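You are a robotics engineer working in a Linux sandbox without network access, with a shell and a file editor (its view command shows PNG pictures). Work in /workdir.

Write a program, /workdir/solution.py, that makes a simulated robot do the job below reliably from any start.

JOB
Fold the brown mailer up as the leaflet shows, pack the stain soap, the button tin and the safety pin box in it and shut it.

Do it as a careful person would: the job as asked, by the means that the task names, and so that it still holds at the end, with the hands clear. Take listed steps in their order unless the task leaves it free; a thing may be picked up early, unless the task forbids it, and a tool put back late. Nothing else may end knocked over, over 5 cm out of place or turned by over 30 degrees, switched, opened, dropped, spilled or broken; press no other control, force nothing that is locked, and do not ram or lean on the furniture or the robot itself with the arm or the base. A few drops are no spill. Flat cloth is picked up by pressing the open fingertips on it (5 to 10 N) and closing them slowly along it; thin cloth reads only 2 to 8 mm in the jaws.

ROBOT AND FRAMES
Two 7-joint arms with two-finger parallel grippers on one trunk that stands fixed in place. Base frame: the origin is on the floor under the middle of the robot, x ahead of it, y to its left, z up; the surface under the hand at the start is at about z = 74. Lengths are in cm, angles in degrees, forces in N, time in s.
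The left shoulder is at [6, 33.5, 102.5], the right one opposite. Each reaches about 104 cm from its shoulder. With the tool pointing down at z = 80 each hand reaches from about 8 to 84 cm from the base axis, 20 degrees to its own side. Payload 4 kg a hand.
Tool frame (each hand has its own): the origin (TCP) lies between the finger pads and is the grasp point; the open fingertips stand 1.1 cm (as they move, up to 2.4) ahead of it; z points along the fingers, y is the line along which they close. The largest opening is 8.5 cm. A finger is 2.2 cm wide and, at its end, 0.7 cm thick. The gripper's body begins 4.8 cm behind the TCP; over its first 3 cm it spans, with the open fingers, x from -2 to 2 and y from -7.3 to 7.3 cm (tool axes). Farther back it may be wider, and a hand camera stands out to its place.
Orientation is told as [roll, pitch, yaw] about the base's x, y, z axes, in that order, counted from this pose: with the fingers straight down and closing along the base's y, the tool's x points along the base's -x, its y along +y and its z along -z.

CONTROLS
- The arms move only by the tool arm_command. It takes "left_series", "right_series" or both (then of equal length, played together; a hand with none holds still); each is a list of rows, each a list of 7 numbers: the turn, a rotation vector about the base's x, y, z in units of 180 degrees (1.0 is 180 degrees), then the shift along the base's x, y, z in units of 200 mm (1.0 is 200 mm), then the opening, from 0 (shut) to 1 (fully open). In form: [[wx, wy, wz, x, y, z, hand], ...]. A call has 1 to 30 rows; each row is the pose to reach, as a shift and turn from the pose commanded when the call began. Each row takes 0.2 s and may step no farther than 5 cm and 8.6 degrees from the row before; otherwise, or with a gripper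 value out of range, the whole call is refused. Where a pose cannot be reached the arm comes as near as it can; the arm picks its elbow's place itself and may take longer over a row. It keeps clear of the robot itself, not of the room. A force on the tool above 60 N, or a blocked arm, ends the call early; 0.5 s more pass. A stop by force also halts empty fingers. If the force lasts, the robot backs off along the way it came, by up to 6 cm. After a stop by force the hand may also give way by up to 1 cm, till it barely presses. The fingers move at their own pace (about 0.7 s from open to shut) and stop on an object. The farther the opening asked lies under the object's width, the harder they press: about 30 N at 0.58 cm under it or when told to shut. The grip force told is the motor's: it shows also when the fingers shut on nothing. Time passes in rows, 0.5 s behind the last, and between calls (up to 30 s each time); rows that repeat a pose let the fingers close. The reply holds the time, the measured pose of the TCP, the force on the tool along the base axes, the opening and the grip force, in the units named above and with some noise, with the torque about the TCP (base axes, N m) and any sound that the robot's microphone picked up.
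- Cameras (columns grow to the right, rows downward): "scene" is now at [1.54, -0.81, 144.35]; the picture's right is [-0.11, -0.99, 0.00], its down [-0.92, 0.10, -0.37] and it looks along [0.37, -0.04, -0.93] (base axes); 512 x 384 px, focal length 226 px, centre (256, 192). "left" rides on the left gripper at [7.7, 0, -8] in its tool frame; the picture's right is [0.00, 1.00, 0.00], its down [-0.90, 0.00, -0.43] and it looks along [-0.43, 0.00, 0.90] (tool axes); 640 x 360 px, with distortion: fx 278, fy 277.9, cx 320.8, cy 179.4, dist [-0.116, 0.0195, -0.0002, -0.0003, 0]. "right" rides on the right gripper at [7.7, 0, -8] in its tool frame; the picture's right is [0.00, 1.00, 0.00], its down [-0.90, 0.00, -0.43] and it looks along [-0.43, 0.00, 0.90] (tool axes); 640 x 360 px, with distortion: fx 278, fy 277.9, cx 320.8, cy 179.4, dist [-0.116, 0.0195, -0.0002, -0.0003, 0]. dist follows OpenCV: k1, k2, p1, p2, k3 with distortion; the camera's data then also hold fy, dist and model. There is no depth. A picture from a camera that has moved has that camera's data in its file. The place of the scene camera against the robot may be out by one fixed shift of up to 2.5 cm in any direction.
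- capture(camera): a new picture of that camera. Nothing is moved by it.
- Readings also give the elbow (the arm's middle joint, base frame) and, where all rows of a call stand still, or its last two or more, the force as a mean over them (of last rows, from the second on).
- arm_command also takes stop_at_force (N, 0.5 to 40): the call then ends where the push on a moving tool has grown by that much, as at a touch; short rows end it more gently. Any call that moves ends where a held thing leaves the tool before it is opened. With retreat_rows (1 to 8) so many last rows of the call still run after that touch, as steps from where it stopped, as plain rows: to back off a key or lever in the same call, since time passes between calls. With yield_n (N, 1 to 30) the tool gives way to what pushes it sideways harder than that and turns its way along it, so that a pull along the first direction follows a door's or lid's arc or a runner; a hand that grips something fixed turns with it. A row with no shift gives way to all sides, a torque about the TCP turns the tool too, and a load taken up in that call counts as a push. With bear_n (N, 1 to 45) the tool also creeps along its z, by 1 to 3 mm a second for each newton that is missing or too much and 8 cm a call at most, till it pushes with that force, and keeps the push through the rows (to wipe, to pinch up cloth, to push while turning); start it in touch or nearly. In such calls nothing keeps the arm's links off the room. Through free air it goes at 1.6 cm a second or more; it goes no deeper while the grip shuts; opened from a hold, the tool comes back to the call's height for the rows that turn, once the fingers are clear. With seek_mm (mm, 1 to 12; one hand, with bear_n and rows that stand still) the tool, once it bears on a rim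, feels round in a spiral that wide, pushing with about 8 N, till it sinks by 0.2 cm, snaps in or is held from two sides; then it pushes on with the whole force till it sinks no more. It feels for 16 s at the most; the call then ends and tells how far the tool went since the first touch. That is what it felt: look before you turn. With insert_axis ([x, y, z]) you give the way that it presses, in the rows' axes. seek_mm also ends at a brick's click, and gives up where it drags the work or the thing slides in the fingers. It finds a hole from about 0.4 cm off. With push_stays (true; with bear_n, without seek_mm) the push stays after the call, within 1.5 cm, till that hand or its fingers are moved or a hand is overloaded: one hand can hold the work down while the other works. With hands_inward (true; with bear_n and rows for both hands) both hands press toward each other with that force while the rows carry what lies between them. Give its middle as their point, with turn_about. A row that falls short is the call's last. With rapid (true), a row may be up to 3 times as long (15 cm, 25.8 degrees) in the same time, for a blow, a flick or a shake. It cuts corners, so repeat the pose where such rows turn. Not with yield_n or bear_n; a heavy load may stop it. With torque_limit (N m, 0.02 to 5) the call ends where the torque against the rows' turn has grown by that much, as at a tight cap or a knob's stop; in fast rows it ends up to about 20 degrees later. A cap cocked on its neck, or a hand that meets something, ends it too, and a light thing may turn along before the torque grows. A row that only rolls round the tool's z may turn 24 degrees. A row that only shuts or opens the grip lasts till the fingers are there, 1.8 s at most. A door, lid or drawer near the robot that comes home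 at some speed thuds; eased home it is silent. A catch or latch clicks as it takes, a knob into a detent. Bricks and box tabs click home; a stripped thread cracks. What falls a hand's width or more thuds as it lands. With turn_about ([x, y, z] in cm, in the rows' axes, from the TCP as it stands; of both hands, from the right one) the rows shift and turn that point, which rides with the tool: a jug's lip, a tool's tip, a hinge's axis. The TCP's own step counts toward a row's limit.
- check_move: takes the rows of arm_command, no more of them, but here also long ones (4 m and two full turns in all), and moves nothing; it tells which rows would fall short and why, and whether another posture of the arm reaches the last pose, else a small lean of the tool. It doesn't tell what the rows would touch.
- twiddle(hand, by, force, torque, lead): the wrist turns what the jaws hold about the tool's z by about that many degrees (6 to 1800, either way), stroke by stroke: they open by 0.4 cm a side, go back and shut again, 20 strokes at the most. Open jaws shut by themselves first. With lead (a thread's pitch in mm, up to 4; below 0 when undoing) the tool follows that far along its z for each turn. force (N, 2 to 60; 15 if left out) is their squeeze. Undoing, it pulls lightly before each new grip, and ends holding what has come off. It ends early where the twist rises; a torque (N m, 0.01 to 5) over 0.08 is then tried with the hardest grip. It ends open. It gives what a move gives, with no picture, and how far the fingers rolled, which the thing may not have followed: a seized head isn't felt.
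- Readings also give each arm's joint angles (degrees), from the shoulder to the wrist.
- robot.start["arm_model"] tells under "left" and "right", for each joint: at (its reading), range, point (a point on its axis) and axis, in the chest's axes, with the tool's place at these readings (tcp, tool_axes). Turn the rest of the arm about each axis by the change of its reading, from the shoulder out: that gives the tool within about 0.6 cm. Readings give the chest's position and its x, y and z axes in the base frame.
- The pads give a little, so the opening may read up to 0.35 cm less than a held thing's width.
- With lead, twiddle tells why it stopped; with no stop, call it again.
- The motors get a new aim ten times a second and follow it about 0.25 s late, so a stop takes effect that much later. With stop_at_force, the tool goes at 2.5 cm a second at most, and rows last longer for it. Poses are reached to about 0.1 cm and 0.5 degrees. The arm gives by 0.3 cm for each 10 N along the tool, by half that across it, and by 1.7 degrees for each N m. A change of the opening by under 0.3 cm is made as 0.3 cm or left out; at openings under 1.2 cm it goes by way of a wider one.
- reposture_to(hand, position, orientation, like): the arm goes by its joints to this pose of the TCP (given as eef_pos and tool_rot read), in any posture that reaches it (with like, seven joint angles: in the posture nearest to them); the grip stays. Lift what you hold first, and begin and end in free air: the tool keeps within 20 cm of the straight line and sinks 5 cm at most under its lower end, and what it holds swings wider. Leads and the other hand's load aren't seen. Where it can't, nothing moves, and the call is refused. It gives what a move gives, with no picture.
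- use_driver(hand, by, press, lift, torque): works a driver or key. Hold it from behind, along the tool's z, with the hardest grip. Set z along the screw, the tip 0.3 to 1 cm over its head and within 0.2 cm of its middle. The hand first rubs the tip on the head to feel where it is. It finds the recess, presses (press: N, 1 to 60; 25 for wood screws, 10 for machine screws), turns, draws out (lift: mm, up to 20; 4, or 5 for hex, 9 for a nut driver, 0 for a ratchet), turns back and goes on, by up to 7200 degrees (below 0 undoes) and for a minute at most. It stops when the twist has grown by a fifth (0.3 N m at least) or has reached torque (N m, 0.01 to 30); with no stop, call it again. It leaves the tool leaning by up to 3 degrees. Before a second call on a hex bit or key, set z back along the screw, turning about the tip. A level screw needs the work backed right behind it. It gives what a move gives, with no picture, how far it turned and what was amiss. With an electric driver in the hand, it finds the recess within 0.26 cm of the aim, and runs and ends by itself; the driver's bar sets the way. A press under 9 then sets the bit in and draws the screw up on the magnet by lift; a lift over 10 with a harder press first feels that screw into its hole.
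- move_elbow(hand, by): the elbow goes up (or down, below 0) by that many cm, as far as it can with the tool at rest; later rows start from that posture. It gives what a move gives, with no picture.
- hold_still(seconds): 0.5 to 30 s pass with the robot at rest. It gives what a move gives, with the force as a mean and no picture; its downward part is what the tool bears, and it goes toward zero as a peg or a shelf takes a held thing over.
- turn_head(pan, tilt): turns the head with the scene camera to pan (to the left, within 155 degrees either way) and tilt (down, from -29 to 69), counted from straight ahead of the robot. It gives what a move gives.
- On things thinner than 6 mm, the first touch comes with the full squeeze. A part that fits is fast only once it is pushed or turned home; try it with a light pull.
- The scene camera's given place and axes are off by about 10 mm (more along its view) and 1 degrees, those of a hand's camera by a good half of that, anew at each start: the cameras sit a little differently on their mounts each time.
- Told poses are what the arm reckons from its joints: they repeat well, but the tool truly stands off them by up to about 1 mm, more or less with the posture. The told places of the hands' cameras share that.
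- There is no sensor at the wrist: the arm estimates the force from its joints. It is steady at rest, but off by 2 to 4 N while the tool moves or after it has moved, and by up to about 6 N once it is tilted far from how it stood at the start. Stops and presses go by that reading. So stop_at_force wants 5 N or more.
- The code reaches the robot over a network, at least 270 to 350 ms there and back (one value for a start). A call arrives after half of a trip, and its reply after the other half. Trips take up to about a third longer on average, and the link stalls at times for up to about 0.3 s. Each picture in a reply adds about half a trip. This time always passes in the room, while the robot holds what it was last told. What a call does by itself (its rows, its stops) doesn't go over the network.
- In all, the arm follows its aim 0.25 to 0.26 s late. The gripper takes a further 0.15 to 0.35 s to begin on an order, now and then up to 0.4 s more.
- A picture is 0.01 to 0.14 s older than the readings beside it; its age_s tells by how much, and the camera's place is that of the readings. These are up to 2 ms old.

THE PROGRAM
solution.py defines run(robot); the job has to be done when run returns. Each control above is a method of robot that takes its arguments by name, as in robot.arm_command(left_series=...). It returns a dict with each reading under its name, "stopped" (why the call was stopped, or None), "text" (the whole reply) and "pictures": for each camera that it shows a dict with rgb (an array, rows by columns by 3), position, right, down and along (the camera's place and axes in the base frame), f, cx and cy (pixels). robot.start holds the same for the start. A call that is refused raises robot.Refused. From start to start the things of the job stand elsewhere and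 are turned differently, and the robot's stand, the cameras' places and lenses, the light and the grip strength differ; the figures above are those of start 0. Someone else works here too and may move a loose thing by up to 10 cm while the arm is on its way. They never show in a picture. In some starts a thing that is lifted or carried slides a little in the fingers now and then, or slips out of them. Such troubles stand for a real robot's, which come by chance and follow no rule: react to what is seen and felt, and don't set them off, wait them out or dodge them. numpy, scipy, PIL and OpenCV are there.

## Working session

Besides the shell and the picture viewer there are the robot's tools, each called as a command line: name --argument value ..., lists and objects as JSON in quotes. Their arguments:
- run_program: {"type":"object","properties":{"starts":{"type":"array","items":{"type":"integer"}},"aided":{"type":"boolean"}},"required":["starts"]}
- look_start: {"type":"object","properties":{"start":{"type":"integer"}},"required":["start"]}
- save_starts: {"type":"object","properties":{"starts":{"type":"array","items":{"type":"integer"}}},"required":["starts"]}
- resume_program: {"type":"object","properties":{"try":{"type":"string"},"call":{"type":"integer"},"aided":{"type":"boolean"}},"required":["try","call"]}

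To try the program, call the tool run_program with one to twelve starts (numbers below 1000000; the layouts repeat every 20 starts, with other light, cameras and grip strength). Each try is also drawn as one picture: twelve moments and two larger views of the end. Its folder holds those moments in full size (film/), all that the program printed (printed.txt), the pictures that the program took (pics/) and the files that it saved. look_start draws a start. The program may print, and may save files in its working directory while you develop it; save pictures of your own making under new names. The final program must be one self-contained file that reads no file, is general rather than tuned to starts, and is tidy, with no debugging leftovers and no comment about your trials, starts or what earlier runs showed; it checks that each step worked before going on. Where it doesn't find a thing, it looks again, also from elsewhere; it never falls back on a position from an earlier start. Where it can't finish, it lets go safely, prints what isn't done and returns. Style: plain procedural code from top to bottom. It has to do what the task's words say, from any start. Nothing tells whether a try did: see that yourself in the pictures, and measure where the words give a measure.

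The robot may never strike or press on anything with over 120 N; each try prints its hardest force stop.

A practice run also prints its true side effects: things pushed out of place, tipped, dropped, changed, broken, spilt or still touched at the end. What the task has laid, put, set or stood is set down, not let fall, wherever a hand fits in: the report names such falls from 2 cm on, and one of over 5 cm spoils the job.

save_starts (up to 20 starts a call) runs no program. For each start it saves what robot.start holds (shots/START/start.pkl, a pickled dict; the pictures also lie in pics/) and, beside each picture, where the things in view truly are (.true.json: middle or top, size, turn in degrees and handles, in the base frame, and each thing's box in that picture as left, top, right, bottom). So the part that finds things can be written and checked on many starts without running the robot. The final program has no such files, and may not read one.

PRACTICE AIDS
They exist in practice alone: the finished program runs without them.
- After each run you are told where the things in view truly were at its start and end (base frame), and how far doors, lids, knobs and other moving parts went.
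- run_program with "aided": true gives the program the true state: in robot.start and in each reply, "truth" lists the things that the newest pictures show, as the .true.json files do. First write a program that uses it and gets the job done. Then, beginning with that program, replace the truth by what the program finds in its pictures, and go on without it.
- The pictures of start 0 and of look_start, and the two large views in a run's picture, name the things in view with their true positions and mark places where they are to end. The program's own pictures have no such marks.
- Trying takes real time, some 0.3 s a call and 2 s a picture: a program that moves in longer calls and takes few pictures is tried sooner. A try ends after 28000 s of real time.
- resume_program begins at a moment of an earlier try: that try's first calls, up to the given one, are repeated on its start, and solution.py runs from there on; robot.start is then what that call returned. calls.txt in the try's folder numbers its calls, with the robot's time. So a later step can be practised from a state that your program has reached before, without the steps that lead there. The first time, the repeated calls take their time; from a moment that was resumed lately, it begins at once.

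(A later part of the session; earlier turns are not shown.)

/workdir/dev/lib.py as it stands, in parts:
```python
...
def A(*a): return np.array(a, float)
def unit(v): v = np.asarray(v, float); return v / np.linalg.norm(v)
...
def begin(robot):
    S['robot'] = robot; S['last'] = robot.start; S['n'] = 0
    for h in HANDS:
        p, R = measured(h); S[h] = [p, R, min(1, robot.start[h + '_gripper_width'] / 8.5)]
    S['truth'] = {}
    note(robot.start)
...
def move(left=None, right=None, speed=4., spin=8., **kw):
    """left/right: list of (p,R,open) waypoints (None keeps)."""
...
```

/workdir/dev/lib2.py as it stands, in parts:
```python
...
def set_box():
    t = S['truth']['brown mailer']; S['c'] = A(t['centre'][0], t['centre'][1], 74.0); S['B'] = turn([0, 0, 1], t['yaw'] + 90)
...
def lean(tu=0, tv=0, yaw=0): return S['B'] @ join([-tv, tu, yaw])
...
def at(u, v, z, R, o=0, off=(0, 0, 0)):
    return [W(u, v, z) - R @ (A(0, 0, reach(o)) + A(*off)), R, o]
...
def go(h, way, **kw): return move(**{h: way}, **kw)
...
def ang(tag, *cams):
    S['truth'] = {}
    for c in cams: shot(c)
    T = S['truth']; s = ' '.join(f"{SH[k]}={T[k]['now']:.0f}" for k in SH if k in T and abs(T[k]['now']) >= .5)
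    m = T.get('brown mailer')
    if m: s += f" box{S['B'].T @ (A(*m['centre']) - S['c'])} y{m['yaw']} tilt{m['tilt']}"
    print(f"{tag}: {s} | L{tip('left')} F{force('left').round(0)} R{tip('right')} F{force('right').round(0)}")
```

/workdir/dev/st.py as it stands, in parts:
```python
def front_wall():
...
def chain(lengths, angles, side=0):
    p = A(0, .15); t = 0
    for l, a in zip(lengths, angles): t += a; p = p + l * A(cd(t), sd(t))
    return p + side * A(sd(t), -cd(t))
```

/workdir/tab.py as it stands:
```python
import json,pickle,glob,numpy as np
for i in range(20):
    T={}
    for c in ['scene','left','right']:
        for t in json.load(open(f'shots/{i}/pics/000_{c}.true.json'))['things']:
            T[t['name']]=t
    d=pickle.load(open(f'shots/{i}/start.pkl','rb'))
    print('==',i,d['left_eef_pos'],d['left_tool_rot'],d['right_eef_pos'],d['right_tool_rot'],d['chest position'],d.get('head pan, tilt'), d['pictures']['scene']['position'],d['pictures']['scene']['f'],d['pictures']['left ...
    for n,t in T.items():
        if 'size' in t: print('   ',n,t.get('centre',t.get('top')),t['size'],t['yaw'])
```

```bash
cd /workdir && ls && cat dev/lib.py && cat dev/lib2.py && cat dev/st.py && cat dev/e6.py
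```

```text
__pycache__
dev
mk.sh
mont.py
pics
runs
shots
solution.py
start0
tab.py
tab2.py
tab3.py
v
import numpy as np, cv2, pickle, json
from scipy.spatial.transform import Rotation as Rot
np.set_printoptions(precision=2, suppress=True, linewidth=200)
R0 = np.diag([-1., 1., -1.])
HANDS = ('left', 'right')
S = {}
def A(*a): return np.array(a, float)
def unit(v): v = np.asarray(v, float); return v / np.linalg.norm(v)
def rot_of(rpy): return Rot.from_euler('xyz', rpy, degrees=True).as_matrix() @ R0
def rpy_of(R): return Rot.from_matrix(R @ R0).as_euler('xyz', degrees=True)
def turn(axis, deg): return Rot.from_rotvec(unit(axis) * np.radians(deg)).as_matrix()
def frame(z, x):
    z = unit(z); x = unit(np.asarray(x, float) - z * np.dot(x, z)); return np.column_stack([x, np.cross(z, x), z])
def measured(h):
    r = S['last']; return np.array(r[h + '_eef_pos'], float), rot_of(r[h + '_tool_rot'])
def begin(robot):
    S['robot'] = robot; S['last'] = robot.start; S['n'] = 0
    for h in HANDS:
        p, R = measured(h); S[h] = [p, R, min(1, robot.start[h + '_gripper_width'] / 8.5)]
    S['truth'] = {}
    note(robot.start)
def note(r):
    if h_ok(r): S['last'] = r
    for t in r.get('truth') or []: S['truth'][t['name'].replace('brown mailer ', '')] = t
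    return r
def h_ok(r): return 'left_eef_pos' in r
def split(R, h):
    z = -R[:, 2]; ax = np.cross([0, 0, 1], z); n = np.linalg.norm(ax)
    tilt = ax / n * np.arctan2(n, z[2]) if n > 1e-9 else np.zeros(3)
    Y = Rot.from_rotvec(-tilt).as_matrix() @ R @ R0; yaw = np.degrees(np.arctan2(Y[1, 0], Y[0, 0]))
    low = -75 if h == 'left' else -285
    return np.r_[np.degrees(tilt[:2]), (yaw - low) % 360 + low]
def join(q): return Rot.from_rotvec([q[0], q[1], 0], degrees=True).as_matrix() @ turn([0, 0, 1], q[2]) @ R0
def steps(a, b, speed, spin, h):
    d = np.linalg.norm(b[0] - a[0]); q = split(b[1], h) - split(a[1], h); w = np.linalg.norm(q[:2]) + abs(q[2]) if np.linalg.norm(q[:2]) > 5 else np.linalg.norm(q) * 1.02
    return max(1, int(np.ceil(max(d / speed, w / spin) - 1e-6)))
def between(a, b, t, h):
    return [a[0] + (b[0] - a[0]) * t, join(split(a[1], h) * (1 - t) + split(b[1], h) * t), b[2]]
def move(left=None, right=None, speed=4., spin=8., **kw):
    """left/right: list of (p,R,open) waypoints (None keeps)."""
    ways = {h: w for h, w in (('left', left), ('right', right)) if w}
    cur = {h: list(S[h]) for h in ways}; rows = {h: [] for h in ways}
    for i in range(max(len(w) for w in ways.values())):
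        nxt = {}
        for h, w in ways.items():
            g = w[min(i, len(w) - 1)]; g = list(g) + [None] * (3 - len(g))
            nxt[h] = [c if x is None else x for x, c in zip(g, cur[h])]
        n = max(steps(cur[h], nxt[h], speed, spin, h) for h in ways)
        for h in ways: rows[h] += [between(cur[h], nxt[h], (k + 1) / n, h) for k in range(n)]
        cur = nxt
    n = len(next(iter(rows.values()))); i = 0
    while i < n:
        args = {}
        for h in ways:
            args[h + '_series'] = [[float(x) for x in (*(Rot.from_matrix(R @ S[h][1].T).as_rotvec() / np.pi), *((p - S[h][0]) / 20), np.clip(o, 0, 1))] for p, R, o in rows[h][i:i + 30]]
        r = note(S['robot'].arm_command(**args, **kw))
        for h in ways: S[h] = rows[h][i:i + 30][-1]
        if r['stopped'] or 'bear_n' in kw:
            for h in ways: S[h] = [*measured(h), S[h][2]]
        if r['stopped'] and 'left the tool' in r['stopped'] and not S.get('carry'):
            k = i + int(r['stopped'].split('row ')[1].split()[0]) - 1
            return move(**{h: rows[h][k:] for h in ways}, speed=4.9, spin=8.5, **kw)
        if r['stopped']:
            (print('STOP', r['stopped']) if 'as much as was asked' not in r['stopped'] else 0); break
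        i += 30
    for h in ways:
        e = np.linalg.norm(measured(h)[0] - S[h][0]); w = np.degrees(Rot.from_matrix(measured(h)[1] @ S[h][1].T).magnitude())
        if e > 1.3 or w > 3: print('SHORT', h, round(e, 1), round(w, 1), r[h + '_joint angles'], [l for l in r['text'].split('\n') if not l.startswith(('left_', 'right_', 'time', 'chest', 'head', 'left j', 'right j'))])
    return r
def shot(cam, name=None):
    r = note(S['robot'].capture(camera=cam)); p = r['pictures'][cam]
    if name: pickle.dump(p, open(name + '.pkl', 'wb')); cv2.imwrite(name + '.png', p['rgb'][..., ::-1])
    return p
CAM_P = A(7.7, 0, -8); CAM_R = np.column_stack([A(0, 1, 0), unit([-.903, 0, -.43]), unit([-.43, 0, .903])])
def cam_pose(eye, target, down):
    z = unit(np.array(target, float) - eye); y = unit(np.array(down, float) - z * np.dot(down, z)); C = np.column_stack([np.cross(y, z), y, z])
    R = C @ CAM_R.T
    return np.array(eye, float) - R @ CAM_P, R
def show(tag=''):
    r = S['last']
    print(tag, 't', r['time_s'], *[f"| {h[0]} {r[h+'_eef_pos']} {r[h+'_tool_rot']} F{r[h+'_wrist_force']} w{r[h+'_gripper_width']} err{np.linalg.norm(measured(h)[0]-S[h][0]):.2f}" for h in HANDS])
TIP = 2.37
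def set_box():
    t = S['truth']['brown mailer']; S['c'] = A(t['centre'][0], t['centre'][1], 74.0); S['B'] = turn([0, 0, 1], t['yaw'] + 90)
def W(u, v, z): return S['c'] + S['B'] @ A(u, v, z)
def ori(roll=0, pitch=0, yaw=0, spin=0): return S['B'] @ rot_of([roll, pitch, yaw]) @ turn([0, 0, 1], -spin)
def lean(tu=0, tv=0, yaw=0): return S['B'] @ join([-tv, tu, yaw])
def reach(o): return float(np.interp(o, [0, .2, .35, .5, .65, .8, 1], [2.37, 2.36, 2.29, 2.15, 1.95, 1.68, 1.1]))
def at(u, v, z, R, o=0, off=(0, 0, 0)):
    return [W(u, v, z) - R @ (A(0, 0, reach(o)) + A(*off)), R, o]
def sd(a): return np.sin(np.radians(a))
def cd(a): return np.cos(np.radians(a))
def go(h, way, **kw): return move(**{h: way}, **kw)
def hold(h, u, v, R, o, push=.9):
    go(h, [at(u, v, 1.6, R, o)])
    go(h, [at(u, v, -.6, R, o)], speed=.25, stop_at_force=6)
    go(h, [[S[h][0] - A(0, 0, push), R, o]] * 2)
def rise(h, dz): go(h, [[S[h][0] + A(0, 0, dz), None, None]])
def draw(h, d): go(h, [[S[h][0] - S[h][1][:, 2] * d, None, None]])
def tip(h):
    p, R = measured(h); return S['B'].T @ (p + R[:, 2] * reach(S[h][2]) - S['c'])
def force(h): return S['B'].T @ np.array(S['last'][h + '_wrist_force'])
SH = {'front wall': 'F', 'back wall': 'B', 'lid': 'LID', 'tuck flap': 'T'}
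for a_ in ('left', 'right'):
    for b_, c_ in (('front ear', 'fe'), ('back ear', 'be'), ('outer wall', 'o'), ('wall top', 't'), ('inner wall', 'i'), ('lid wing', 'w')): SH[a_ + ' ' + b_] = a_[0].upper() + c_
def ang(tag, *cams):
    S['truth'] = {}
    for c in cams: shot(c)
    T = S['truth']; s = ' '.join(f"{SH[k]}={T[k]['now']:.0f}" for k in SH if k in T and abs(T[k]['now']) >= .5)
    m = T.get('brown mailer')
    if m: s += f" box{S['B'].T @ (A(*m['centre']) - S['c'])} y{m['yaw']} tilt{m['tilt']}"
    print(f"{tag}: {s} | L{tip('left')} F{force('left').round(0)} R{tip('right')} F{force('right').round(0)}")
def front_wall():
    RL = lean(28, 0, 180); RR = lean(-20, 0, 0)
    move(left=[at(1, 0, 14, RL, .8)], right=[at(-12, -15, 18, RR), at(-18, -2.5, 12, RR), at(-18, -2.5, 1, RR)])
    hold('left', 1, 0, RL, .8, .4)
    go('left', [[S['left'][0] - S['B'] @ A(2.5, 0, 0), None, None], [S['left'][0] - S['B'] @ A(2.5, 0, .5), None, None]], speed=.5); ang('hold', 'right')
    set_box()
    def path(t):
        r, d = (6.25, 1.5) if t < 70 else (4.8, 0)
        return at(-5.65 - r * cd(t) - .15 * sd(t), -2.5, .15 + r * sd(t) - .15 * cd(t), RR, 0, (-1.05, 0, -d))
    go('right', [at(-15, -2.5, -1.5, RR)] + [path(t) for t in range(-5, 146, 5)] + [path(145)])
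    go('right', [path(t) for t in range(140, 59, -10)] + [at(-11, -2.5, 10, RR)]); ang('front', 'right')
    move(left=[at(3, 3, 14, RL, .8), at(12, 8, 20, lean(0, 0, 180), 0)], right=[at(-8, -15, 16, lean(0, -20, -60), .6)])
def chain(lengths, angles, side=0):
    p = A(0, .15); t = 0
    for l, a in zip(lengths, angles): t += a; p = p + l * A(cd(t), sd(t))
    return p + side * A(sd(t), -cd(t))
def run(robot):
    begin(robot); set_box()
    RR = lean(0, -30, -90); RL = lean(0, 0, 0)
    move(left=[at(20, 0, 12, RL)], right=[at(0, -1, 12, RR, .6)])
    go('right',[at(0,-1,2,RR,.6),at(0,-1,-.6,RR,.6)],speed=.5)
    go('left',[at(18,0,1,RL),at(18,0,-.2,RL)],speed=.5); ang('press')
    for v in (-2,2,-2):
        go('left',[at(18,v,-.2,RL)],speed=.3); ang('slide')
    for u in (16,20,16):
        go('left',[at(u,-2,-.2,RL)],speed=.3); ang('slide')
    rise('left',5); draw('right',5); ang('now','left'); set_box()
    RL=lean(0,0,0)
    move(left=[at(30.6,0,6,RL),at(30.6,0,1,RL)],right=[at(6.5,-1,6,RR,.6),at(6.5,-1,2,RR,.6)]); go('right',[at(6.5,-1,-.3,RR,.6)],speed=.5)
    for top in (14,20,28):
        go('left', [at(30.6, 0, 1, RL),at(30.6, 0, -.1, RL)]+[at(29.3, 0, -.15, RL)]*3, speed=.4); ang('touch')
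        def path(s):
            p = chain([10.95, 5.65], A(1, .3) * s, .15); k = p - A(0, .15); p = p - unit(k) * .35
            return at(11.95+1.05 + p[0], 0, p[1] - .15, RL)
        go('left', [path(s) for s in np.arange(1, top+.1, 1.5)]); ang(f's{top}', 'right')
        go('left', [path(s) for s in np.arange(top,5,-3)]+[at(31,0,1.5,RL)]); ang('released', 'right')
```

```bash
cd /workdir && cat dev/vis.py mont.py mk.sh && ls runs shots/15 shots/15/pics && cat shots/15/pics/000_left.true.json | head -c 5000
```

```text
import numpy as np, cv2, pickle
def project(p, P):
    P = np.asarray(P, float); d = P - p['position']
    z = d @ p['along']; x = d @ p['right'] / z; y = d @ p['down'] / z
    if 'dist' in p:
        k1, k2, p1, p2, k3 = p['dist']; r2 = x * x + y * y; k = 1 + r2 * (k1 + r2 * (k2 + r2 * k3))
        x, y = x * k + 2 * p1 * x * y + p2 * (r2 + 2 * x * x), y * k + p1 * (r2 + 2 * y * y) + 2 * p2 * x * y
    return np.stack([p['cx'] + p['f'] * x, p['cy'] + p.get('fy', p['f']) * y], -1)
def rect(p, c, yaw, ur, vr, z, s):
    a = np.radians(yaw); U = np.array([np.cos(a), np.sin(a), 0]); V = np.array([-np.sin(a), np.cos(a), 0])
    u = ur[1] - np.arange(int((ur[1] - ur[0]) * s)) / s; v = vr[1] - np.arange(int((vr[1] - vr[0]) * s)) / s
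    P = np.array([c[0], c[1], z]) + u[:, None, None] * U + v[None, :, None] * V
    m = project(p, P).astype(np.float32) - .5
    return cv2.remap(np.ascontiguousarray(p['rgb'][..., ::-1]), m[..., 0], m[..., 1], cv2.INTER_CUBIC)
def grid(im, ur, vr, s):
    for u in range(int(ur[0]), int(ur[1]) + 1):
        y = int(round((ur[1] - u) * s)); cv2.putText(im, str(u), (2, y + 4), 0, .4, (0, 0, 255))
        for v in range(int(vr[0]), int(vr[1]) + 1):
            x = int(round((vr[1] - v) * s)); cv2.circle(im, (x, y), 1, (255, 0, 0), -1)
            if u == int(ur[0]) + 1: cv2.putText(im, str(v), (x - 8, y + 15), 0, .4, (0, 0, 255))
    return im
import sys,cv2,glob,numpy as np
run=sorted(glob.glob('runs/*'))[-1] if sys.argv[1]=='-' else glob.glob(f'runs/{sys.argv[1]}*')[0]
fs=[]
for a in sys.argv[2:] or ['pics/*.png']:
    fs+=[f for f in sorted(glob.glob(f'{run}/{a}')) if '/pics/000_' not in f]
ims=[]
for f in fs:
    a=cv2.imread(f)
    if 'left' in f or 'right' in f: a=a[::-1,::-1]
    s=min(640/a.shape[1],400/a.shape[0]) if len(fs)<=9 else min(480/a.shape[1],300/a.shape[0])
    a=cv2.resize(a,None,fx=s,fy=s,interpolation=cv2.INTER_AREA); cv2.putText(a,f.split('/')[-1][:-4],(4,16),0,.55,(0,0,255),2); ims.append(a)
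H=max(a.shape[0] for a in ims); Wd=max(a.shape[1] for a in ims); n=(2 if len(ims)<=4 else 3) if len(ims)<=9 else 4; n=min(n,len(ims))
o=np.zeros((H*((len(ims)+n-1)//n),Wd*n,3),np.uint8)
for i,a in enumerate(ims): o[i//n*H:i//n*H+a.shape[0],i%n*Wd:i%n*Wd+a.shape[1]]=a
cv2.imwrite('v/m.png',o); print(run,len(ims))
#!/bin/sh
cat dev/lib.py "$@" > solution.py; python3 -m py_compile solution.py
runs:
002_start0
003_start15
004_start15
005_start15
006_start15
007_start15
008_start15
009_start15
010_start15
011_start15
012_start15
013_start15

shots/15:
pics
start.pkl

shots/15/pics:
000_left.json
000_left.png
000_left.true.json
000_right.json
000_right.png
000_right.true.json
000_scene.json
000_scene.png
000_scene.true.json
{"time_s": 0.0, "things": [{"name": "brown mailer", "centre": [37.6, 12.8, 74.1], "size": [18.6, 11.3, 0.3], "yaw": -92.0, "tilt": 0, "foot_top_z": [74.0, 74.3], "box": [290, -10, 453, 98]}, {"name": "stain soap", "centre": [50.4, -28.5, 75.7], "size": [6.2, 3.8, 1.7], "yaw": -97.0, "tilt": 0, "foot_top_z": [74.9, 76.6], "box": [50, 128, 101, 162]}, {"name": "brown mailer inside", "top": [38.0, 12.8, 74.3], "size": [14.2, 8.6], "yaw": -92.0}, {"name": "button tin", "centre": [41.5, -26.8, 75.7], "size": [4.8, 4.8, 1.7], "yaw": -101.0, "tilt": 0, "foot_top_z": [74.9, 76.6], "box": [45, 63, 88, 104]}, {"name": "safety pin box", "centre": [58.7, -30.2, 75.7], "size": [5.6, 3.4, 1.6], "yaw": -106.0, "tilt": 0, "foot_top_z": [74.9, 76.5], "box": [65, 179, 105, 211]}, {"name": "brown mailer back wall", "centre": [46.4, 12.6, 74.1], "moves": "turns", "axis": [-0.03, -1.0, 0.0], "pivot": [43.3, 12.7, 74.1], "now": -0.0, "shut_open": [90.0, 0.0], "box": [292, 89, 431, 142]}, {"name": "brown mailer right back ear", "centre": [46.0, 1.1, 74.1], "handles": [[45.5, -0.8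, 74.1]], "moves": "turns", "axis": [-1.0, 0.03, 0.0], "pivot": [46.2, 3.6, 74.1], "now": 0.0, "shut_open": [90.0, 0.0], "box": [252, 90, 293, 135]}, {"name": "brown mailer right outer wall", "centre": [37.3, 0.3, 74.1], "moves": "turns", "axis": [-1.0, 0.03, 0.0], "pivot": [37.4, 3.5, 74.1], "now": -0.0, "shut_open": [90.0, 0.0], "box": [233, -13, 291, 91]}, {"name": "brown mailer lid", "centre": [55.1, 12.4, 74.1], "moves": "turns", "axis": [-0.03, -1.0, 0.0], "pivot": [49.6, 12.5, 74.1], "now": -0.0, "shut_open": [90.0, 0.0], "box": [296, 136, 416, 210]}, {"name": "brown mailer right lid wing", "centre": [54.8, 1.8, 74.1], "handles": [[55.9, -0.5, 74.1]], "moves": "turns", "axis": [-1.0, 0.03, 0.0], "pivot": [54.7, 4.2, 74.1], "now": 0.0, "shut_open": [90.0, 0.0], "box": [261, 138, 298, 201]}, {"name": "goods board", "centre": [50.4, -28.5, 74.4], "size": [14.0, 28.0, 0.9], "yaw": -101.0, "tilt": 0, "foot_top_z": [74.0, 74.9], "box": [16, 26, 139, 228]}, {"name": "brown mailer right wall top", "centre": [37.2, -3.2, 74.1], "moves": "turns", "axis": [-1.0, 0.03, 0.0], "pivot": [37.2, -2.8, 74.1], "now": 0.0, "shut_open": [90.0, 0.0], "box": [228, -8, 245, 85]}, {"name": "brown mailer right inner wall", "centre": [37.1, -6.6, 74.1], "handles": [[37.0, -8.9, 74.1]], "moves": "turns", "axis": [-1.0, 0.03, 0.0], "pivot": [37.2, -3.5, 74.1], "now": 0.0, "shut_open": [90.0, 0.0], "box": [176, -7, 240, 87]}, {"name": "brown mailer left back ear", "centre": [46.6, 24.1, 74.1], "handles": [[46.2, 26.0, 74.1]], "moves": "turns", "axis": [1.0, -0.03, 0.0], "pivot": [46.7, 21.6, 74.1], "now": 0.0, "shut_open": [90.0, 0.0], "box": [421, 98, 466, 142]}, {"name": "brown mailer front wall", "centre": [28.8, 13.1, 74.1], "moves": "turns", "axis": [0.03, 1.0, 0.0], "pivot": [32.0, 13.0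, 74.1], "now": 0.0, "shut_open": [90.0, 0.0], "box": [293, -25, 450, 3]}, {"name": "brown mailer right front ear", "centre": [28.6, 1.6, 74.1], "handles": [[29.0, -0.4, 74.1]], "moves": "turns", "axis": [-1.0, 0.03, 0.0], "pivot": [28.5, 4.1, 74.1], "now": -0.0, "shut_open": [90.0, 0.0], "box": [247, -25, 294, -10]}]}
```

View /workdir/start0/pics/000_scene.png

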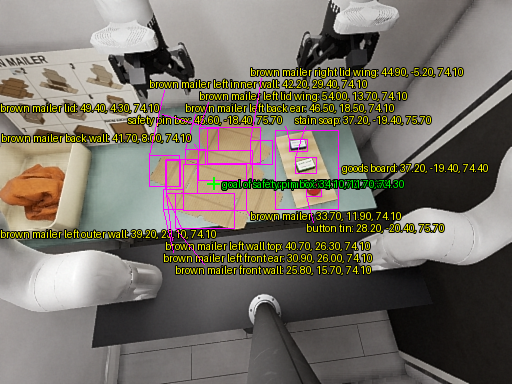

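```bash
cd /workdir && ls v runs/013_start15 runs/013_start15/film && cat dev/e5.py && python3 tab.py | head -40
```

```text
runs/013_start15:
calls.txt
film
film.png
pics
printed.txt
solution.py

runs/013_start15/film:
00_0s.png
01_10s.png
02_16s.png
03_22s.png
04_28s.png
05_35s.png
06_41s.png
07_49s.png
08_54s.png
09_61s.png
10_69s.png
11_73s.png

v:
a.png
all0.png
all1.png
b.png
blank1.png
blank2.png
blank3.png
leaf1.png
m.png
def run(robot):
    begin(robot); set_box()
    front_wall()
    RR = lean(0, -30, -90); RL = lean(0, 0, 0)
    move(left=[at(25, 0, 15, RL), at(30.6, 0, 8, RL), at(30.6, 0, 1, RL)], right=[at(.5, -1, 12, RR, .6)])
    hold('right', .5, -1, RR, .6); ang('hold', 'left')
    go('left', [at(30.6, 0, 0, RL)] * 2+[at(29.2, 0, 0, RL)]*3, speed=.3); ang('touch')
    e = 29.45
    def path(s):
        p = chain([6.3, 10.95, 5.65], A(1, 1.2, .5) * s, .15); k = p - A(0, .15); p = p - unit(k) * .25
        return at(e - 22.9 + p[0], 0, p[1] + .02, RL)
    for s0 in range(0, 20, 4):
        go('left', [path(s) for s in np.arange(s0, s0 + 4.1, .5)]); ang(f's{s0+4}', 'right')
    go('left', [[S['left'][0] + S['B'] @ A(7, 0, 0), None, None]]); ang('released', 'right', 'left')
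== 0 [42.93, 16.51, 106.83] [0.0, 0.0, 0.0] [41.76, -19.26, 107.47] [0.0, -0.1, -0.1] [0.01, -0.0, 102.49] [-6.4, 68.1] [  1.54  -0.81 144.35] 225.9 278.0 [-0.116   0.0195 -0.0002 -0.0003  0.    ]
    brown mailer [33.7, 11.9, 74.1] [18.6, 11.3, 0.3] -116.0
    stain soap [37.2, -19.4, 75.7] [6.2, 3.8, 1.7] -80.0
    brown mailer inside [34.1, 11.7, 74.3] [14.2, 8.6] -116.0
    button tin [28.2, -20.4, 75.7] [4.8, 4.8, 1.7] -84.0
    safety pin box [45.6, -18.4, 75.7] [5.6, 3.4, 1.6] -89.0
    goods board [37.2, -19.4, 74.4] [14.0, 28.0, 0.9] -84.0
== 1 [48.79, 24.02, 101.9] [0.0, -0.1, 0.0] [43.37, -15.08, 108.26] [0.1, 0.0, 0.0] [0.0, -0.01, 102.48] None [ -4.36  69.34 163.91] 385.4 278.0 [-0.116   0.0195 -0.0002 -0.0003  0.    ]
    brown mailer [36.4, 20.8, 74.1] [18.6, 11.3, 0.3] -105.0
    stain soap [42.1, -16.6, 75.7] [6.2, 3.8, 1.7] -78.0
    brown mailer inside [36.8, 20.7, 74.3] [14.2, 8.6] -105.0
    button tin [33.2, -17.9, 75.7] [4.8, 4.8, 1.7] -82.0
    safety pin box [50.6, -15.5, 75.7] [5.6, 3.4, 1.6] -87.0
    goods board [42.1, -16.6, 74.4] [14.0, 28.0, 0.9] -82.0
== 2 [53.3, 10.63, 100.78] [0.0, 0.0, -0.1] [52.89, -33.7, 99.18] [0.0, -0.1, -0.1] [0.02, 0.0, 102.46] None [  4.28 -33.66 157.8 ] 422.9 278.0 [-0.116   0.0195 -0.0002 -0.0003  0.    ]
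    brown mailer [46.0, 11.9, 74.1] [18.6, 11.3, 0.3] -116.0
    stain soap [47.5, -25.9, 75.7] [6.2, 3.8, 1.7] -120.0
    brown mailer inside [46.4, 11.7, 74.3] [14.2, 8.6] -116.0
    button tin [40.1, -20.8, 75.7] [4.8, 4.8, 1.7] -124.0
    safety pin box [54.6, -30.7, 75.7] [5.6, 3.4, 1.6] -129.0
    goods board [47.5, -25.9, 74.4] [14.0, 28.0, 0.9] -124.0
== 3 [50.62, 19.73, 99.04] [0.0, 0.0, 0.0] [42.68, -17.03, 106.19] [0.0, -0.1, 0.0] [0.01, -0.0, 102.48] None [ -9.92 -31.36 151.09] 524.3 278.0 [-0.116   0.0195 -0.0002 -0.0003  0.    ]
    brown mailer [34.6, 15.7, 74.1] [18.6, 11.3, 0.3] -92.0
    stain soap [51.9, -18.0, 75.7] [6.2, 3.8, 1.7] 92.0
    brown mailer inside [35.0, 15.7, 74.3] [14.2, 8.6] -92.0
    button tin [60.9, -18.3, 75.7] [4.8, 4.8, 1.7] 88.0
    safety pin box [43.4, -17.7, 75.7] [5.6, 3.4, 1.6] 83.0
    goods board [51.9, -18.0, 74.4] [14.0, 28.0, 0.9] 88.0
== 4 [49.59, 22.16, 103.66] [0.0, 0.0, 0.0] [50.56, -19.88, 101.29] [0.0, 0.0, 0.1] [-0.02, 0.0, 102.48] None [ -0.95 -38.49 143.58] 468.2 278.0 [-0.116   0.0195 -0.0002 -0.0003  0.    ]
    brown mailer [40.2, 17.8, 74.1] [18.6, 11.3, 0.3] -91.0
    stain soap [49.2, -18.9, 75.7] [6.2, 3.8, 1.7] -93.0
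    brown mailer inside [40.6, 17.8, 74.3] [14.2, 8.6] -91.0
    button tin [40.3, -17.9, 75.7] [4.8, 4.8, 1.7] -97.0
    safety pin box [57.6, -19.9, 75.7] [5.6, 3.4, 1.6] -102.0
    goods board [49.2, -18.9, 74.4] [14.0, 28.0, 0.9] -97.0
== 5 [51.0, 18.69, 100.62] [-0.1, 0.0, 0.0] [42.6, -17.11, 106.29] [0.0, 0.0, 0.1] [-0.01, -0.0, 102.49] None [-17.5  -43.38 124.99] 527.5 278.0 [-0.116   0.0195 -0.0002 -0.0003  0.    ]
    brown mailer [37.0, 12.6, 74.1] [18.6, 11.3, 0.3] -113.0
    stain soap [47.7, -18.2, 75.7] [6.2, 3.8, 1.7] -99.0
    brown mailer inside [37.4, 12.4, 74.3] [14.2, 8.6] -113.0
    button tin [38.9, -16.2, 75.7] [4.8, 4.8, 1.7] -103.0Exception ignored on flushing sys.stdout:
BrokenPipeError: [Errno 32] Broken pipe
```

```bash
cd /workdir && cat >> dev/st.py <<'EOF'
def lid_lift():
    RR = lean(0, -30, -90); RL = lean(0, 0, 0)
    move(left=[at(20, 0, 15, RL), at(30.6,-4,8,RL),at(30.6,-4,1,RL)],right=[at(0,-4,12,RR,.6), at(6.5,-4,6,RR,.6),at(6.5,-4,2,RR,.6)]); go('right',[at(6.5,-4,-.4,RR,.6)],speed=.5)
    go('left', [at(30.6, -4, -.1, RL)]+[at(29.3, -4, -.15, RL)]*3, speed=.4); ang('touch')
    def path(s):
        p = chain([10.95, 5.65], A(1, .3) * s, .15); k = p - A(0, .15); p = p - unit(k) * .35
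        return at(11.95+1.05 + p[0], -4, p[1] - .15, RL)
    go('left', [path(s) for s in np.arange(1, 26.1, 1.5)]); ang('up', 'right')
    go('left', [path(s) for s in np.arange(26,5,-3)]+[at(31,-4,1.5,RL)]); ang('released', 'right')
EOF
cat > dev/e7.py <<'EOF'
def run(robot):
    begin(robot); set_box()
    front_wall(); lid_lift()
    RR = lean(0, -45, -90); RL = lean(0, 0, 0)
    go('right', [at(4, -6, 4, lean(0,-30,-90), .6), at(-1, -13.5, 3, RR, .5)]); ang('pre', 'right'); set_box()
    go('right', [at(-1, -13.5, 1.5, RR, .5), at(-1, -13.5, -.4, RR, .5)], speed=.5)
    go('left', [at(31, -4, 0.1, RL), at(29.6, -4, .1, RL)], speed=.5); ang('under', 'right')
    def path(b):
        p = chain([6.3, 10.95, 5.65], A(b, 9 + .6 * b, .2 * b), .15)
        return at(5.65 + p[0] + 1.0, -4, p[1] - 2.6, RL)
    for b0 in range(0, 50, 10):
        go('left', [path(b) for b in np.arange(b0, b0 + 10.1, 2)]); ang(f'b{b0+10}', 'right', 'scene')
EOF
./mk.sh dev/lib2.py dev/st.py dev/e7.py
```

```text
(no output)
```

run_program --starts '[15]' --aided true

```text
start 15: the program ran to its end; ended at 75 s after 40 calls; force stops 0; side effects: kit box flap is still touched; kit box right side is still touched; picture: runs/014_start15/film.png
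truly, at the start (base frame, cm): brown mailer middle [37.6, 12.8, 74.1], turned -92.0 degrees; stain soap middle [50.4, -28.5, 75.7], turned -97.0 degrees; brown mailer inside top [38.0, 12.8, 74.3], turned -92.0 degrees; button tin middle [41.5, -26.8, 75.7], turned -101.0 degrees; safety pin box middle [58.7, -30.2, 75.7], turned -106.0 degrees; brown mailer back wall middle [46.4, 12.6, 74.1], turned to -0.0 degrees (shut 90.0, open 0.0); brown mailer right back ear middle [46.0, 1.1, 74.1], turned to 0.0 degrees (shut 90.0, open 0.0); brown mailer right outer wall middle [37.3, 0.3, 74.1], turned to -0.0 degrees (shut 90.0, open 0.0); brown mailer lid middle [55.1, 12.4, 74.1], turned to -0.0 degrees (shut 90.0, open 0.0); brown mailer right lid wing middle [54.8, 1.8, 74.1], turned to 0.0 degrees (shut 90.0, open 0.0); goods board middle [50.4, -28.5, 74.4], turned -101.0 degrees; brown mailer right wall top middle [37.2, -3.2, 74.1], turned to 0.0 degrees (shut 90.0, open 0.0); brown mailer right inner wall middle [37.1, -6.6, 74.1], turned to 0.0 degrees (shut 90.0, open 0.0); brown mailer left back ear middle [46.6, 24.1, 74.1], turned to 0.0 degrees (shut 90.0, open 0.0); brown mailer front wall middle [28.8, 13.1, 74.1], turned to 0.0 degrees (shut 90.0, open 0.0); brown mailer right front ear middle [28.6, 1.6, 74.1], turned to -0.0 degrees (shut 90.0, open 0.0)
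truly, at the end (base frame, cm): brown mailer middle [35.8, 12.9, 74.2], turned -91.0 degrees; stain soap middle [50.4, -28.5, 75.7], turned -97.0 degrees; brown mailer inside top [36.2, 12.9, 74.3], turned -91.0 degrees; button tin middle [41.5, -26.8, 75.7], turned -101.0 degrees; safety pin box middle [58.7, -30.2, 75.7], turned -106.0 degrees; brown mailer right wall top middle [35.4, -3.1, 74.1], turned to 1.5 degrees (shut 90.0, open 0.0); brown mailer right outer wall middle [35.5, 0.4, 74.1], turned to -0.1 degrees (shut 90.0, open 0.0); brown mailer right inner wall middle [35.3, -6.5, 74.2], turned to -0.0 degrees (shut 90.0, open 0.0); brown mailer tuck flap middle [44.9, 12.6, 91.7], turned to 4.5 degrees (shut 90.0, open 0.0); brown mailer right front ear middle [29.0, 1.5, 77.0], turned to -0.9 degrees (shut 90.0, open 0.0); brown mailer right back ear middle [43.6, 1.2, 76.0], turned to 0.1 degrees (shut 90.0, open 0.0); brown mailer lid middle [45.9, 12.6, 83.5], turned to 57.4 degrees (shut 90.0, open 0.0); brown mailer right lid wing middle [45.7, 2.1, 83.5], turned to 0.0 degrees (shut 90.0, open 0.0); brown mailer front wall middle [29.3, 13.0, 77.2], turned to 74.1 degrees (shut 90.0, open 0.0); brown mailer back wall middle [44.0, 12.7, 76.1], turned to 38.0 degrees (shut 90.0, open 0.0); brown mailer left lid wing middle [46.2, 23.2, 83.6], turned to 0.0 degrees (shut 90.0, open 0.0)
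truly, parts that move: brown mailer back wall turns from 90 (shut) to 0 (open) degrees: -0 at the start, -0 to 38 on the way, 38 at the end; brown mailer right back ear turns from 90 (shut) to 0 (open) degrees: 0 at the start, 0 to 0.1 on the way, 0.1 at the end; brown mailer right outer wall turns from 90 (shut) to 0 (open) degrees: -0 at the start, -0.2 to -0 on the way, -0.1 at the end; brown mailer lid turns from 90 (shut) to 0 (open) degrees: -0 at the start, -0 to 57.4 on the way, 57.4 at the end; brown mailer right lid wing turns from 90 (shut) to 0 (open) degrees: 0 at the start, 0 to 0 on the way, 0 at the end; brown mailer right wall top turns from 90 (shut) to 0 (open) degrees: 0 at the start, 0 to 1.5 on the way, 1.5 at the end; brown mailer right inner wall turns from 90 (shut) to 0 (open) degrees: 0 at the start, 0 to 0 on the way, -0 at the end; brown mailer left back ear turns from 90 (shut) to 0 (open) degrees: 0 at the start, 0 to 0 on the way, 0 at the end
hold:  box[-1.6   0.04  0.1 ] y-92.0 tilt0 | L[-1.02  0.01  0.64] F[ 5.  2. 21.] R[-17.99  -2.49   1.03] F[1. 1. 0.]
front: F=74 Lfe=-1 Rfe=-1 box[0.  0.  0.1] y-92.0 tilt0 | L[ 0.57 -0.04  0.64] F[ 4.  1. 21.] R[-11.02  -2.49  10.01] F[ 2. -2. -2.]
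touch:  | L[29.69 -4.    0.04] F[10. -3.  2.] R[ 6.52 -3.97  0.8 ] F[-1. -5. 23.]
up: F=74 LID=25 T=7 Rfe=-1 box[-0.1 -0.   0.1] y-91.0 tilt0 | L[27.9  -3.93  7.6 ] F[ 9. -1.  1.] R[ 6.5  -3.94  0.8 ] F[-1. -4. 23.]
released: F=74 LID=7 T=1 Rfe=-1 box[-0.1  0.1  0.1] y-91.0 tilt0 | L[30.89 -4.02  1.52] F[-1.  0.  0.] R[ 6.5  -3.93  0.8 ] F[-1. -5. 24.]
pre: F=74 LID=7 T=1 Rfe=-1 box[-0.1 -0.1  0.2] y-92.0 tilt0 | L[31.02 -3.91  1.49] F[ 0.  0. -0.] R[ -1.   -13.5    3.06] F[ 3. -0. -2.]
SHORT right 1.4 1.1 [-9.7, 59.2, -36.5, 134.9, 39.8, -22.8, 41.1] []
under: F=74 LID=7 T=1 Rfe=-1 Rt=1 box[-0.   0.1  0.2] y-92.0 tilt0 | L[29.59 -3.98  0.1 ] F[ 2. -1.  1.] R[ -0.99 -13.44   1.01] F[ 0. -3. 36.]
b10: F=74 B=6 LID=19 T=3 Rfe=-1 Rt=1 box[-0.1  0.1  0.2] y-91.0 tilt0 | L[28.01 -3.95  5.86] F[ 6. -1.  1.] R[ -0.99 -13.44   1.01] F[ 0. -3. 36.]
b20: F=74 B=13 LID=29 T=5 Rfe=-1 Rt=1 box[-0.1  0.1  0.2] y-91.0 tilt0 | L[25.01 -3.97 10.82] F[ 2. -1.  0.] R[ -1.   -13.43   1.01] F[ 0. -3. 36.]
b30: F=74 B=21 LID=39 T=5 Rfe=-1 Rt=2 box[-0.1  0.1  0.2] y-91.0 tilt0 | L[20.75 -4.   14.87] F[ 2.  1. -2.] R[ -1.   -13.43   1.  ] F[ 1. -3. 36.]
b40: F=74 B=28 LID=49 T=5 Rfe=-1 Rt=2 box[-0.1  0.1  0.2] y-91.0 tilt0 | L[15.69 -3.95 17.63] F[ 2. -2. -0.] R[ -1.01 -13.42   1.  ] F[ 0. -3. 36.]
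b50: F=74 B=38 LID=57 T=4 Rfe=-1 Rt=2 box[-0.1  0.1  0.2] y-91.0 tilt0 | L[10.11 -4.01 18.91] F[ 3. -1. -0.] R[ -1.01 -13.42   1.  ] F[ 0. -4. 36.]
```

```bash
cd /workdir && cat tab2.py tab3.py | head -60; python3 tab2.py | head -50; python3 mont.py 014 'film/0[5-9]*' 'film/1*'
```

```text
import json,pickle,glob,numpy as np
A={}
for i in range(20):
    T={}
    for c in ['scene','left','right']:
        for t in json.load(open(f'shots/{i}/pics/000_{c}.true.json'))['things']:
            T[t['name']]=t
    m=T['brown mailer']; a=np.radians(m['yaw']+90); c=np.array(m['centre'])
    R=np.array([[np.cos(a),np.sin(a),0],[-np.sin(a),np.cos(a),0],[0,0,1]])
    for n,t in T.items():
        if 'pivot' in t:
            A.setdefault(n,[]).append(np.r_[R@(np.array(t['centre'])-c),R@(np.array(t['pivot'])-c),R@np.array(t['axis']),R@(np.array(t['handles'][0])-c) if 'handles' in t else [0,0,0],t['shut_open'],t['now']])
np.set_printoptions(precision=2,suppress=True,linewidth=200)
for n in sorted(A): print(f'{n:35s}',len(A[n]),np.mean(A[n],0), np.std(A[n],0).max().round(2))
import json,pickle,numpy as np,cv2
from dev.vis import *
out=[]
for i in range(20):
    T={}
    for c in ['scene','left','right']:
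        for t in json.load(open(f'shots/{i}/pics/000_{c}.true.json'))['things']: T[t['name']]=t
    print(i,[(n[:8],T[n]['centre'][:2],T[n]['yaw']) for n in ['brown mailer','mailer leaflet','dryer basket'] if n in T], [T[n]['size'] for n in ['mailer leaflet','dryer basket'] if n in T] if i<3 else '')
    d=pickle.load(open(f'shots/{i}/start.pkl','rb'))
    im=rect(d['pictures']['scene'],(0,0),0,(10,85),(-50,70),74,3.2)
    for x in range(20,85,10): cv2.line(im,(0,int((85-x)*3.2)),(8,int((85-x)*3.2)),(0,0,255))
    cv2.putText(im,str(i),(12,20),0,.7,(0,0,255),2); out.append(im)
cv2.imwrite('v/a.png',np.vstack([np.hstack(out[r*4:r*4+4]) for r in range(5)]))
brown mailer back wall              19 [ 8.83  0.01  0.    5.65  0.01  0.    0.   -1.    0.    0.    0.    0.   90.    0.    0.  ] 0.05
brown mailer front wall             8 [-8.77 -0.01  0.   -5.63 -0.01  0.    0.    1.    0.    0.    0.    0.   90.    0.    0.  ] 0.05
brown mailer left back ear          20 [ 8.64 11.51  0.    8.87  9.01  0.    1.    0.    0.    8.25 13.45  0.   90.    0.    0.  ] 0.07
brown mailer left front ear         5 [-8.71 11.45  0.   -8.9   8.95  0.    1.   -0.    0.   -8.31 13.43  0.   90.    0.    0.  ] 0.06
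brown mailer left inner wall        11 [-0.04 19.39  0.   -0.04 16.3   0.    1.    0.    0.   -0.06 21.74  0.   90.    0.    0.  ] 0.11
brown mailer left lid wing          16 [17.46 10.55  0.   17.26  8.22  0.    1.    0.    0.   18.61 12.82  0.   90.    0.    0.  ] 0.08
brown mailer left outer wall        19 [-0.01 12.49  0.   -0.02  9.32  0.    1.    0.    0.    0.    0.    0.   90.    0.    0.  ] 0.07
brown mailer left wall top          15 [-0.01 15.97  0.   -0.03 15.62  0.    1.    0.    0.    0.    0.    0.   90.    0.    0.  ] 0.08
brown mailer lid                    18 [17.45  0.04  0.   11.95  0.02  0.    0.   -1.    0.    0.    0.    0.   90.    0.    0.  ] 0.07
brown mailer right back ear         18 [  8.67 -11.5    0.     8.89  -8.99   0.    -1.    -0.     0.     8.29 -13.43   0.    90.     0.     0.  ] 0.07
brown mailer right front ear        2 [ -8.63 -11.52   0.    -8.83  -9.     0.    -1.    -0.     0.    -8.22 -13.5    0.    90.     0.     0.  ] 0.08
brown mailer right inner wall       4 [  0.02 -19.44   0.     0.03 -16.32   0.    -1.    -0.     0.     0.01 -21.73   0.    90.     0.     0.  ] 0.1
brown mailer right lid wing         17 [ 17.51 -10.51   0.    17.29  -8.17   0.    -1.    -0.     0.    18.64 -12.78  -0.01  90.     0.    -0.01] 0.08
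brown mailer right outer wall       11 [  0.02 -12.5    0.     0.02  -9.33   0.    -1.    -0.     0.     0.     0.     0.    90.     0.     0.  ] 0.06
brown mailer right wall top         6 [  0.05 -16.01   0.     0.03 -15.66   0.    -1.     0.     0.     0.     0.     0.    90.     0.     0.  ] 0.06
brown mailer tuck flap              12 [25.72  0.02  0.   22.91  0.03  0.    0.   -1.    0.   27.74  0.04  0.   90.    0.    0.  ] 0.13
runs/014_start15 7
```

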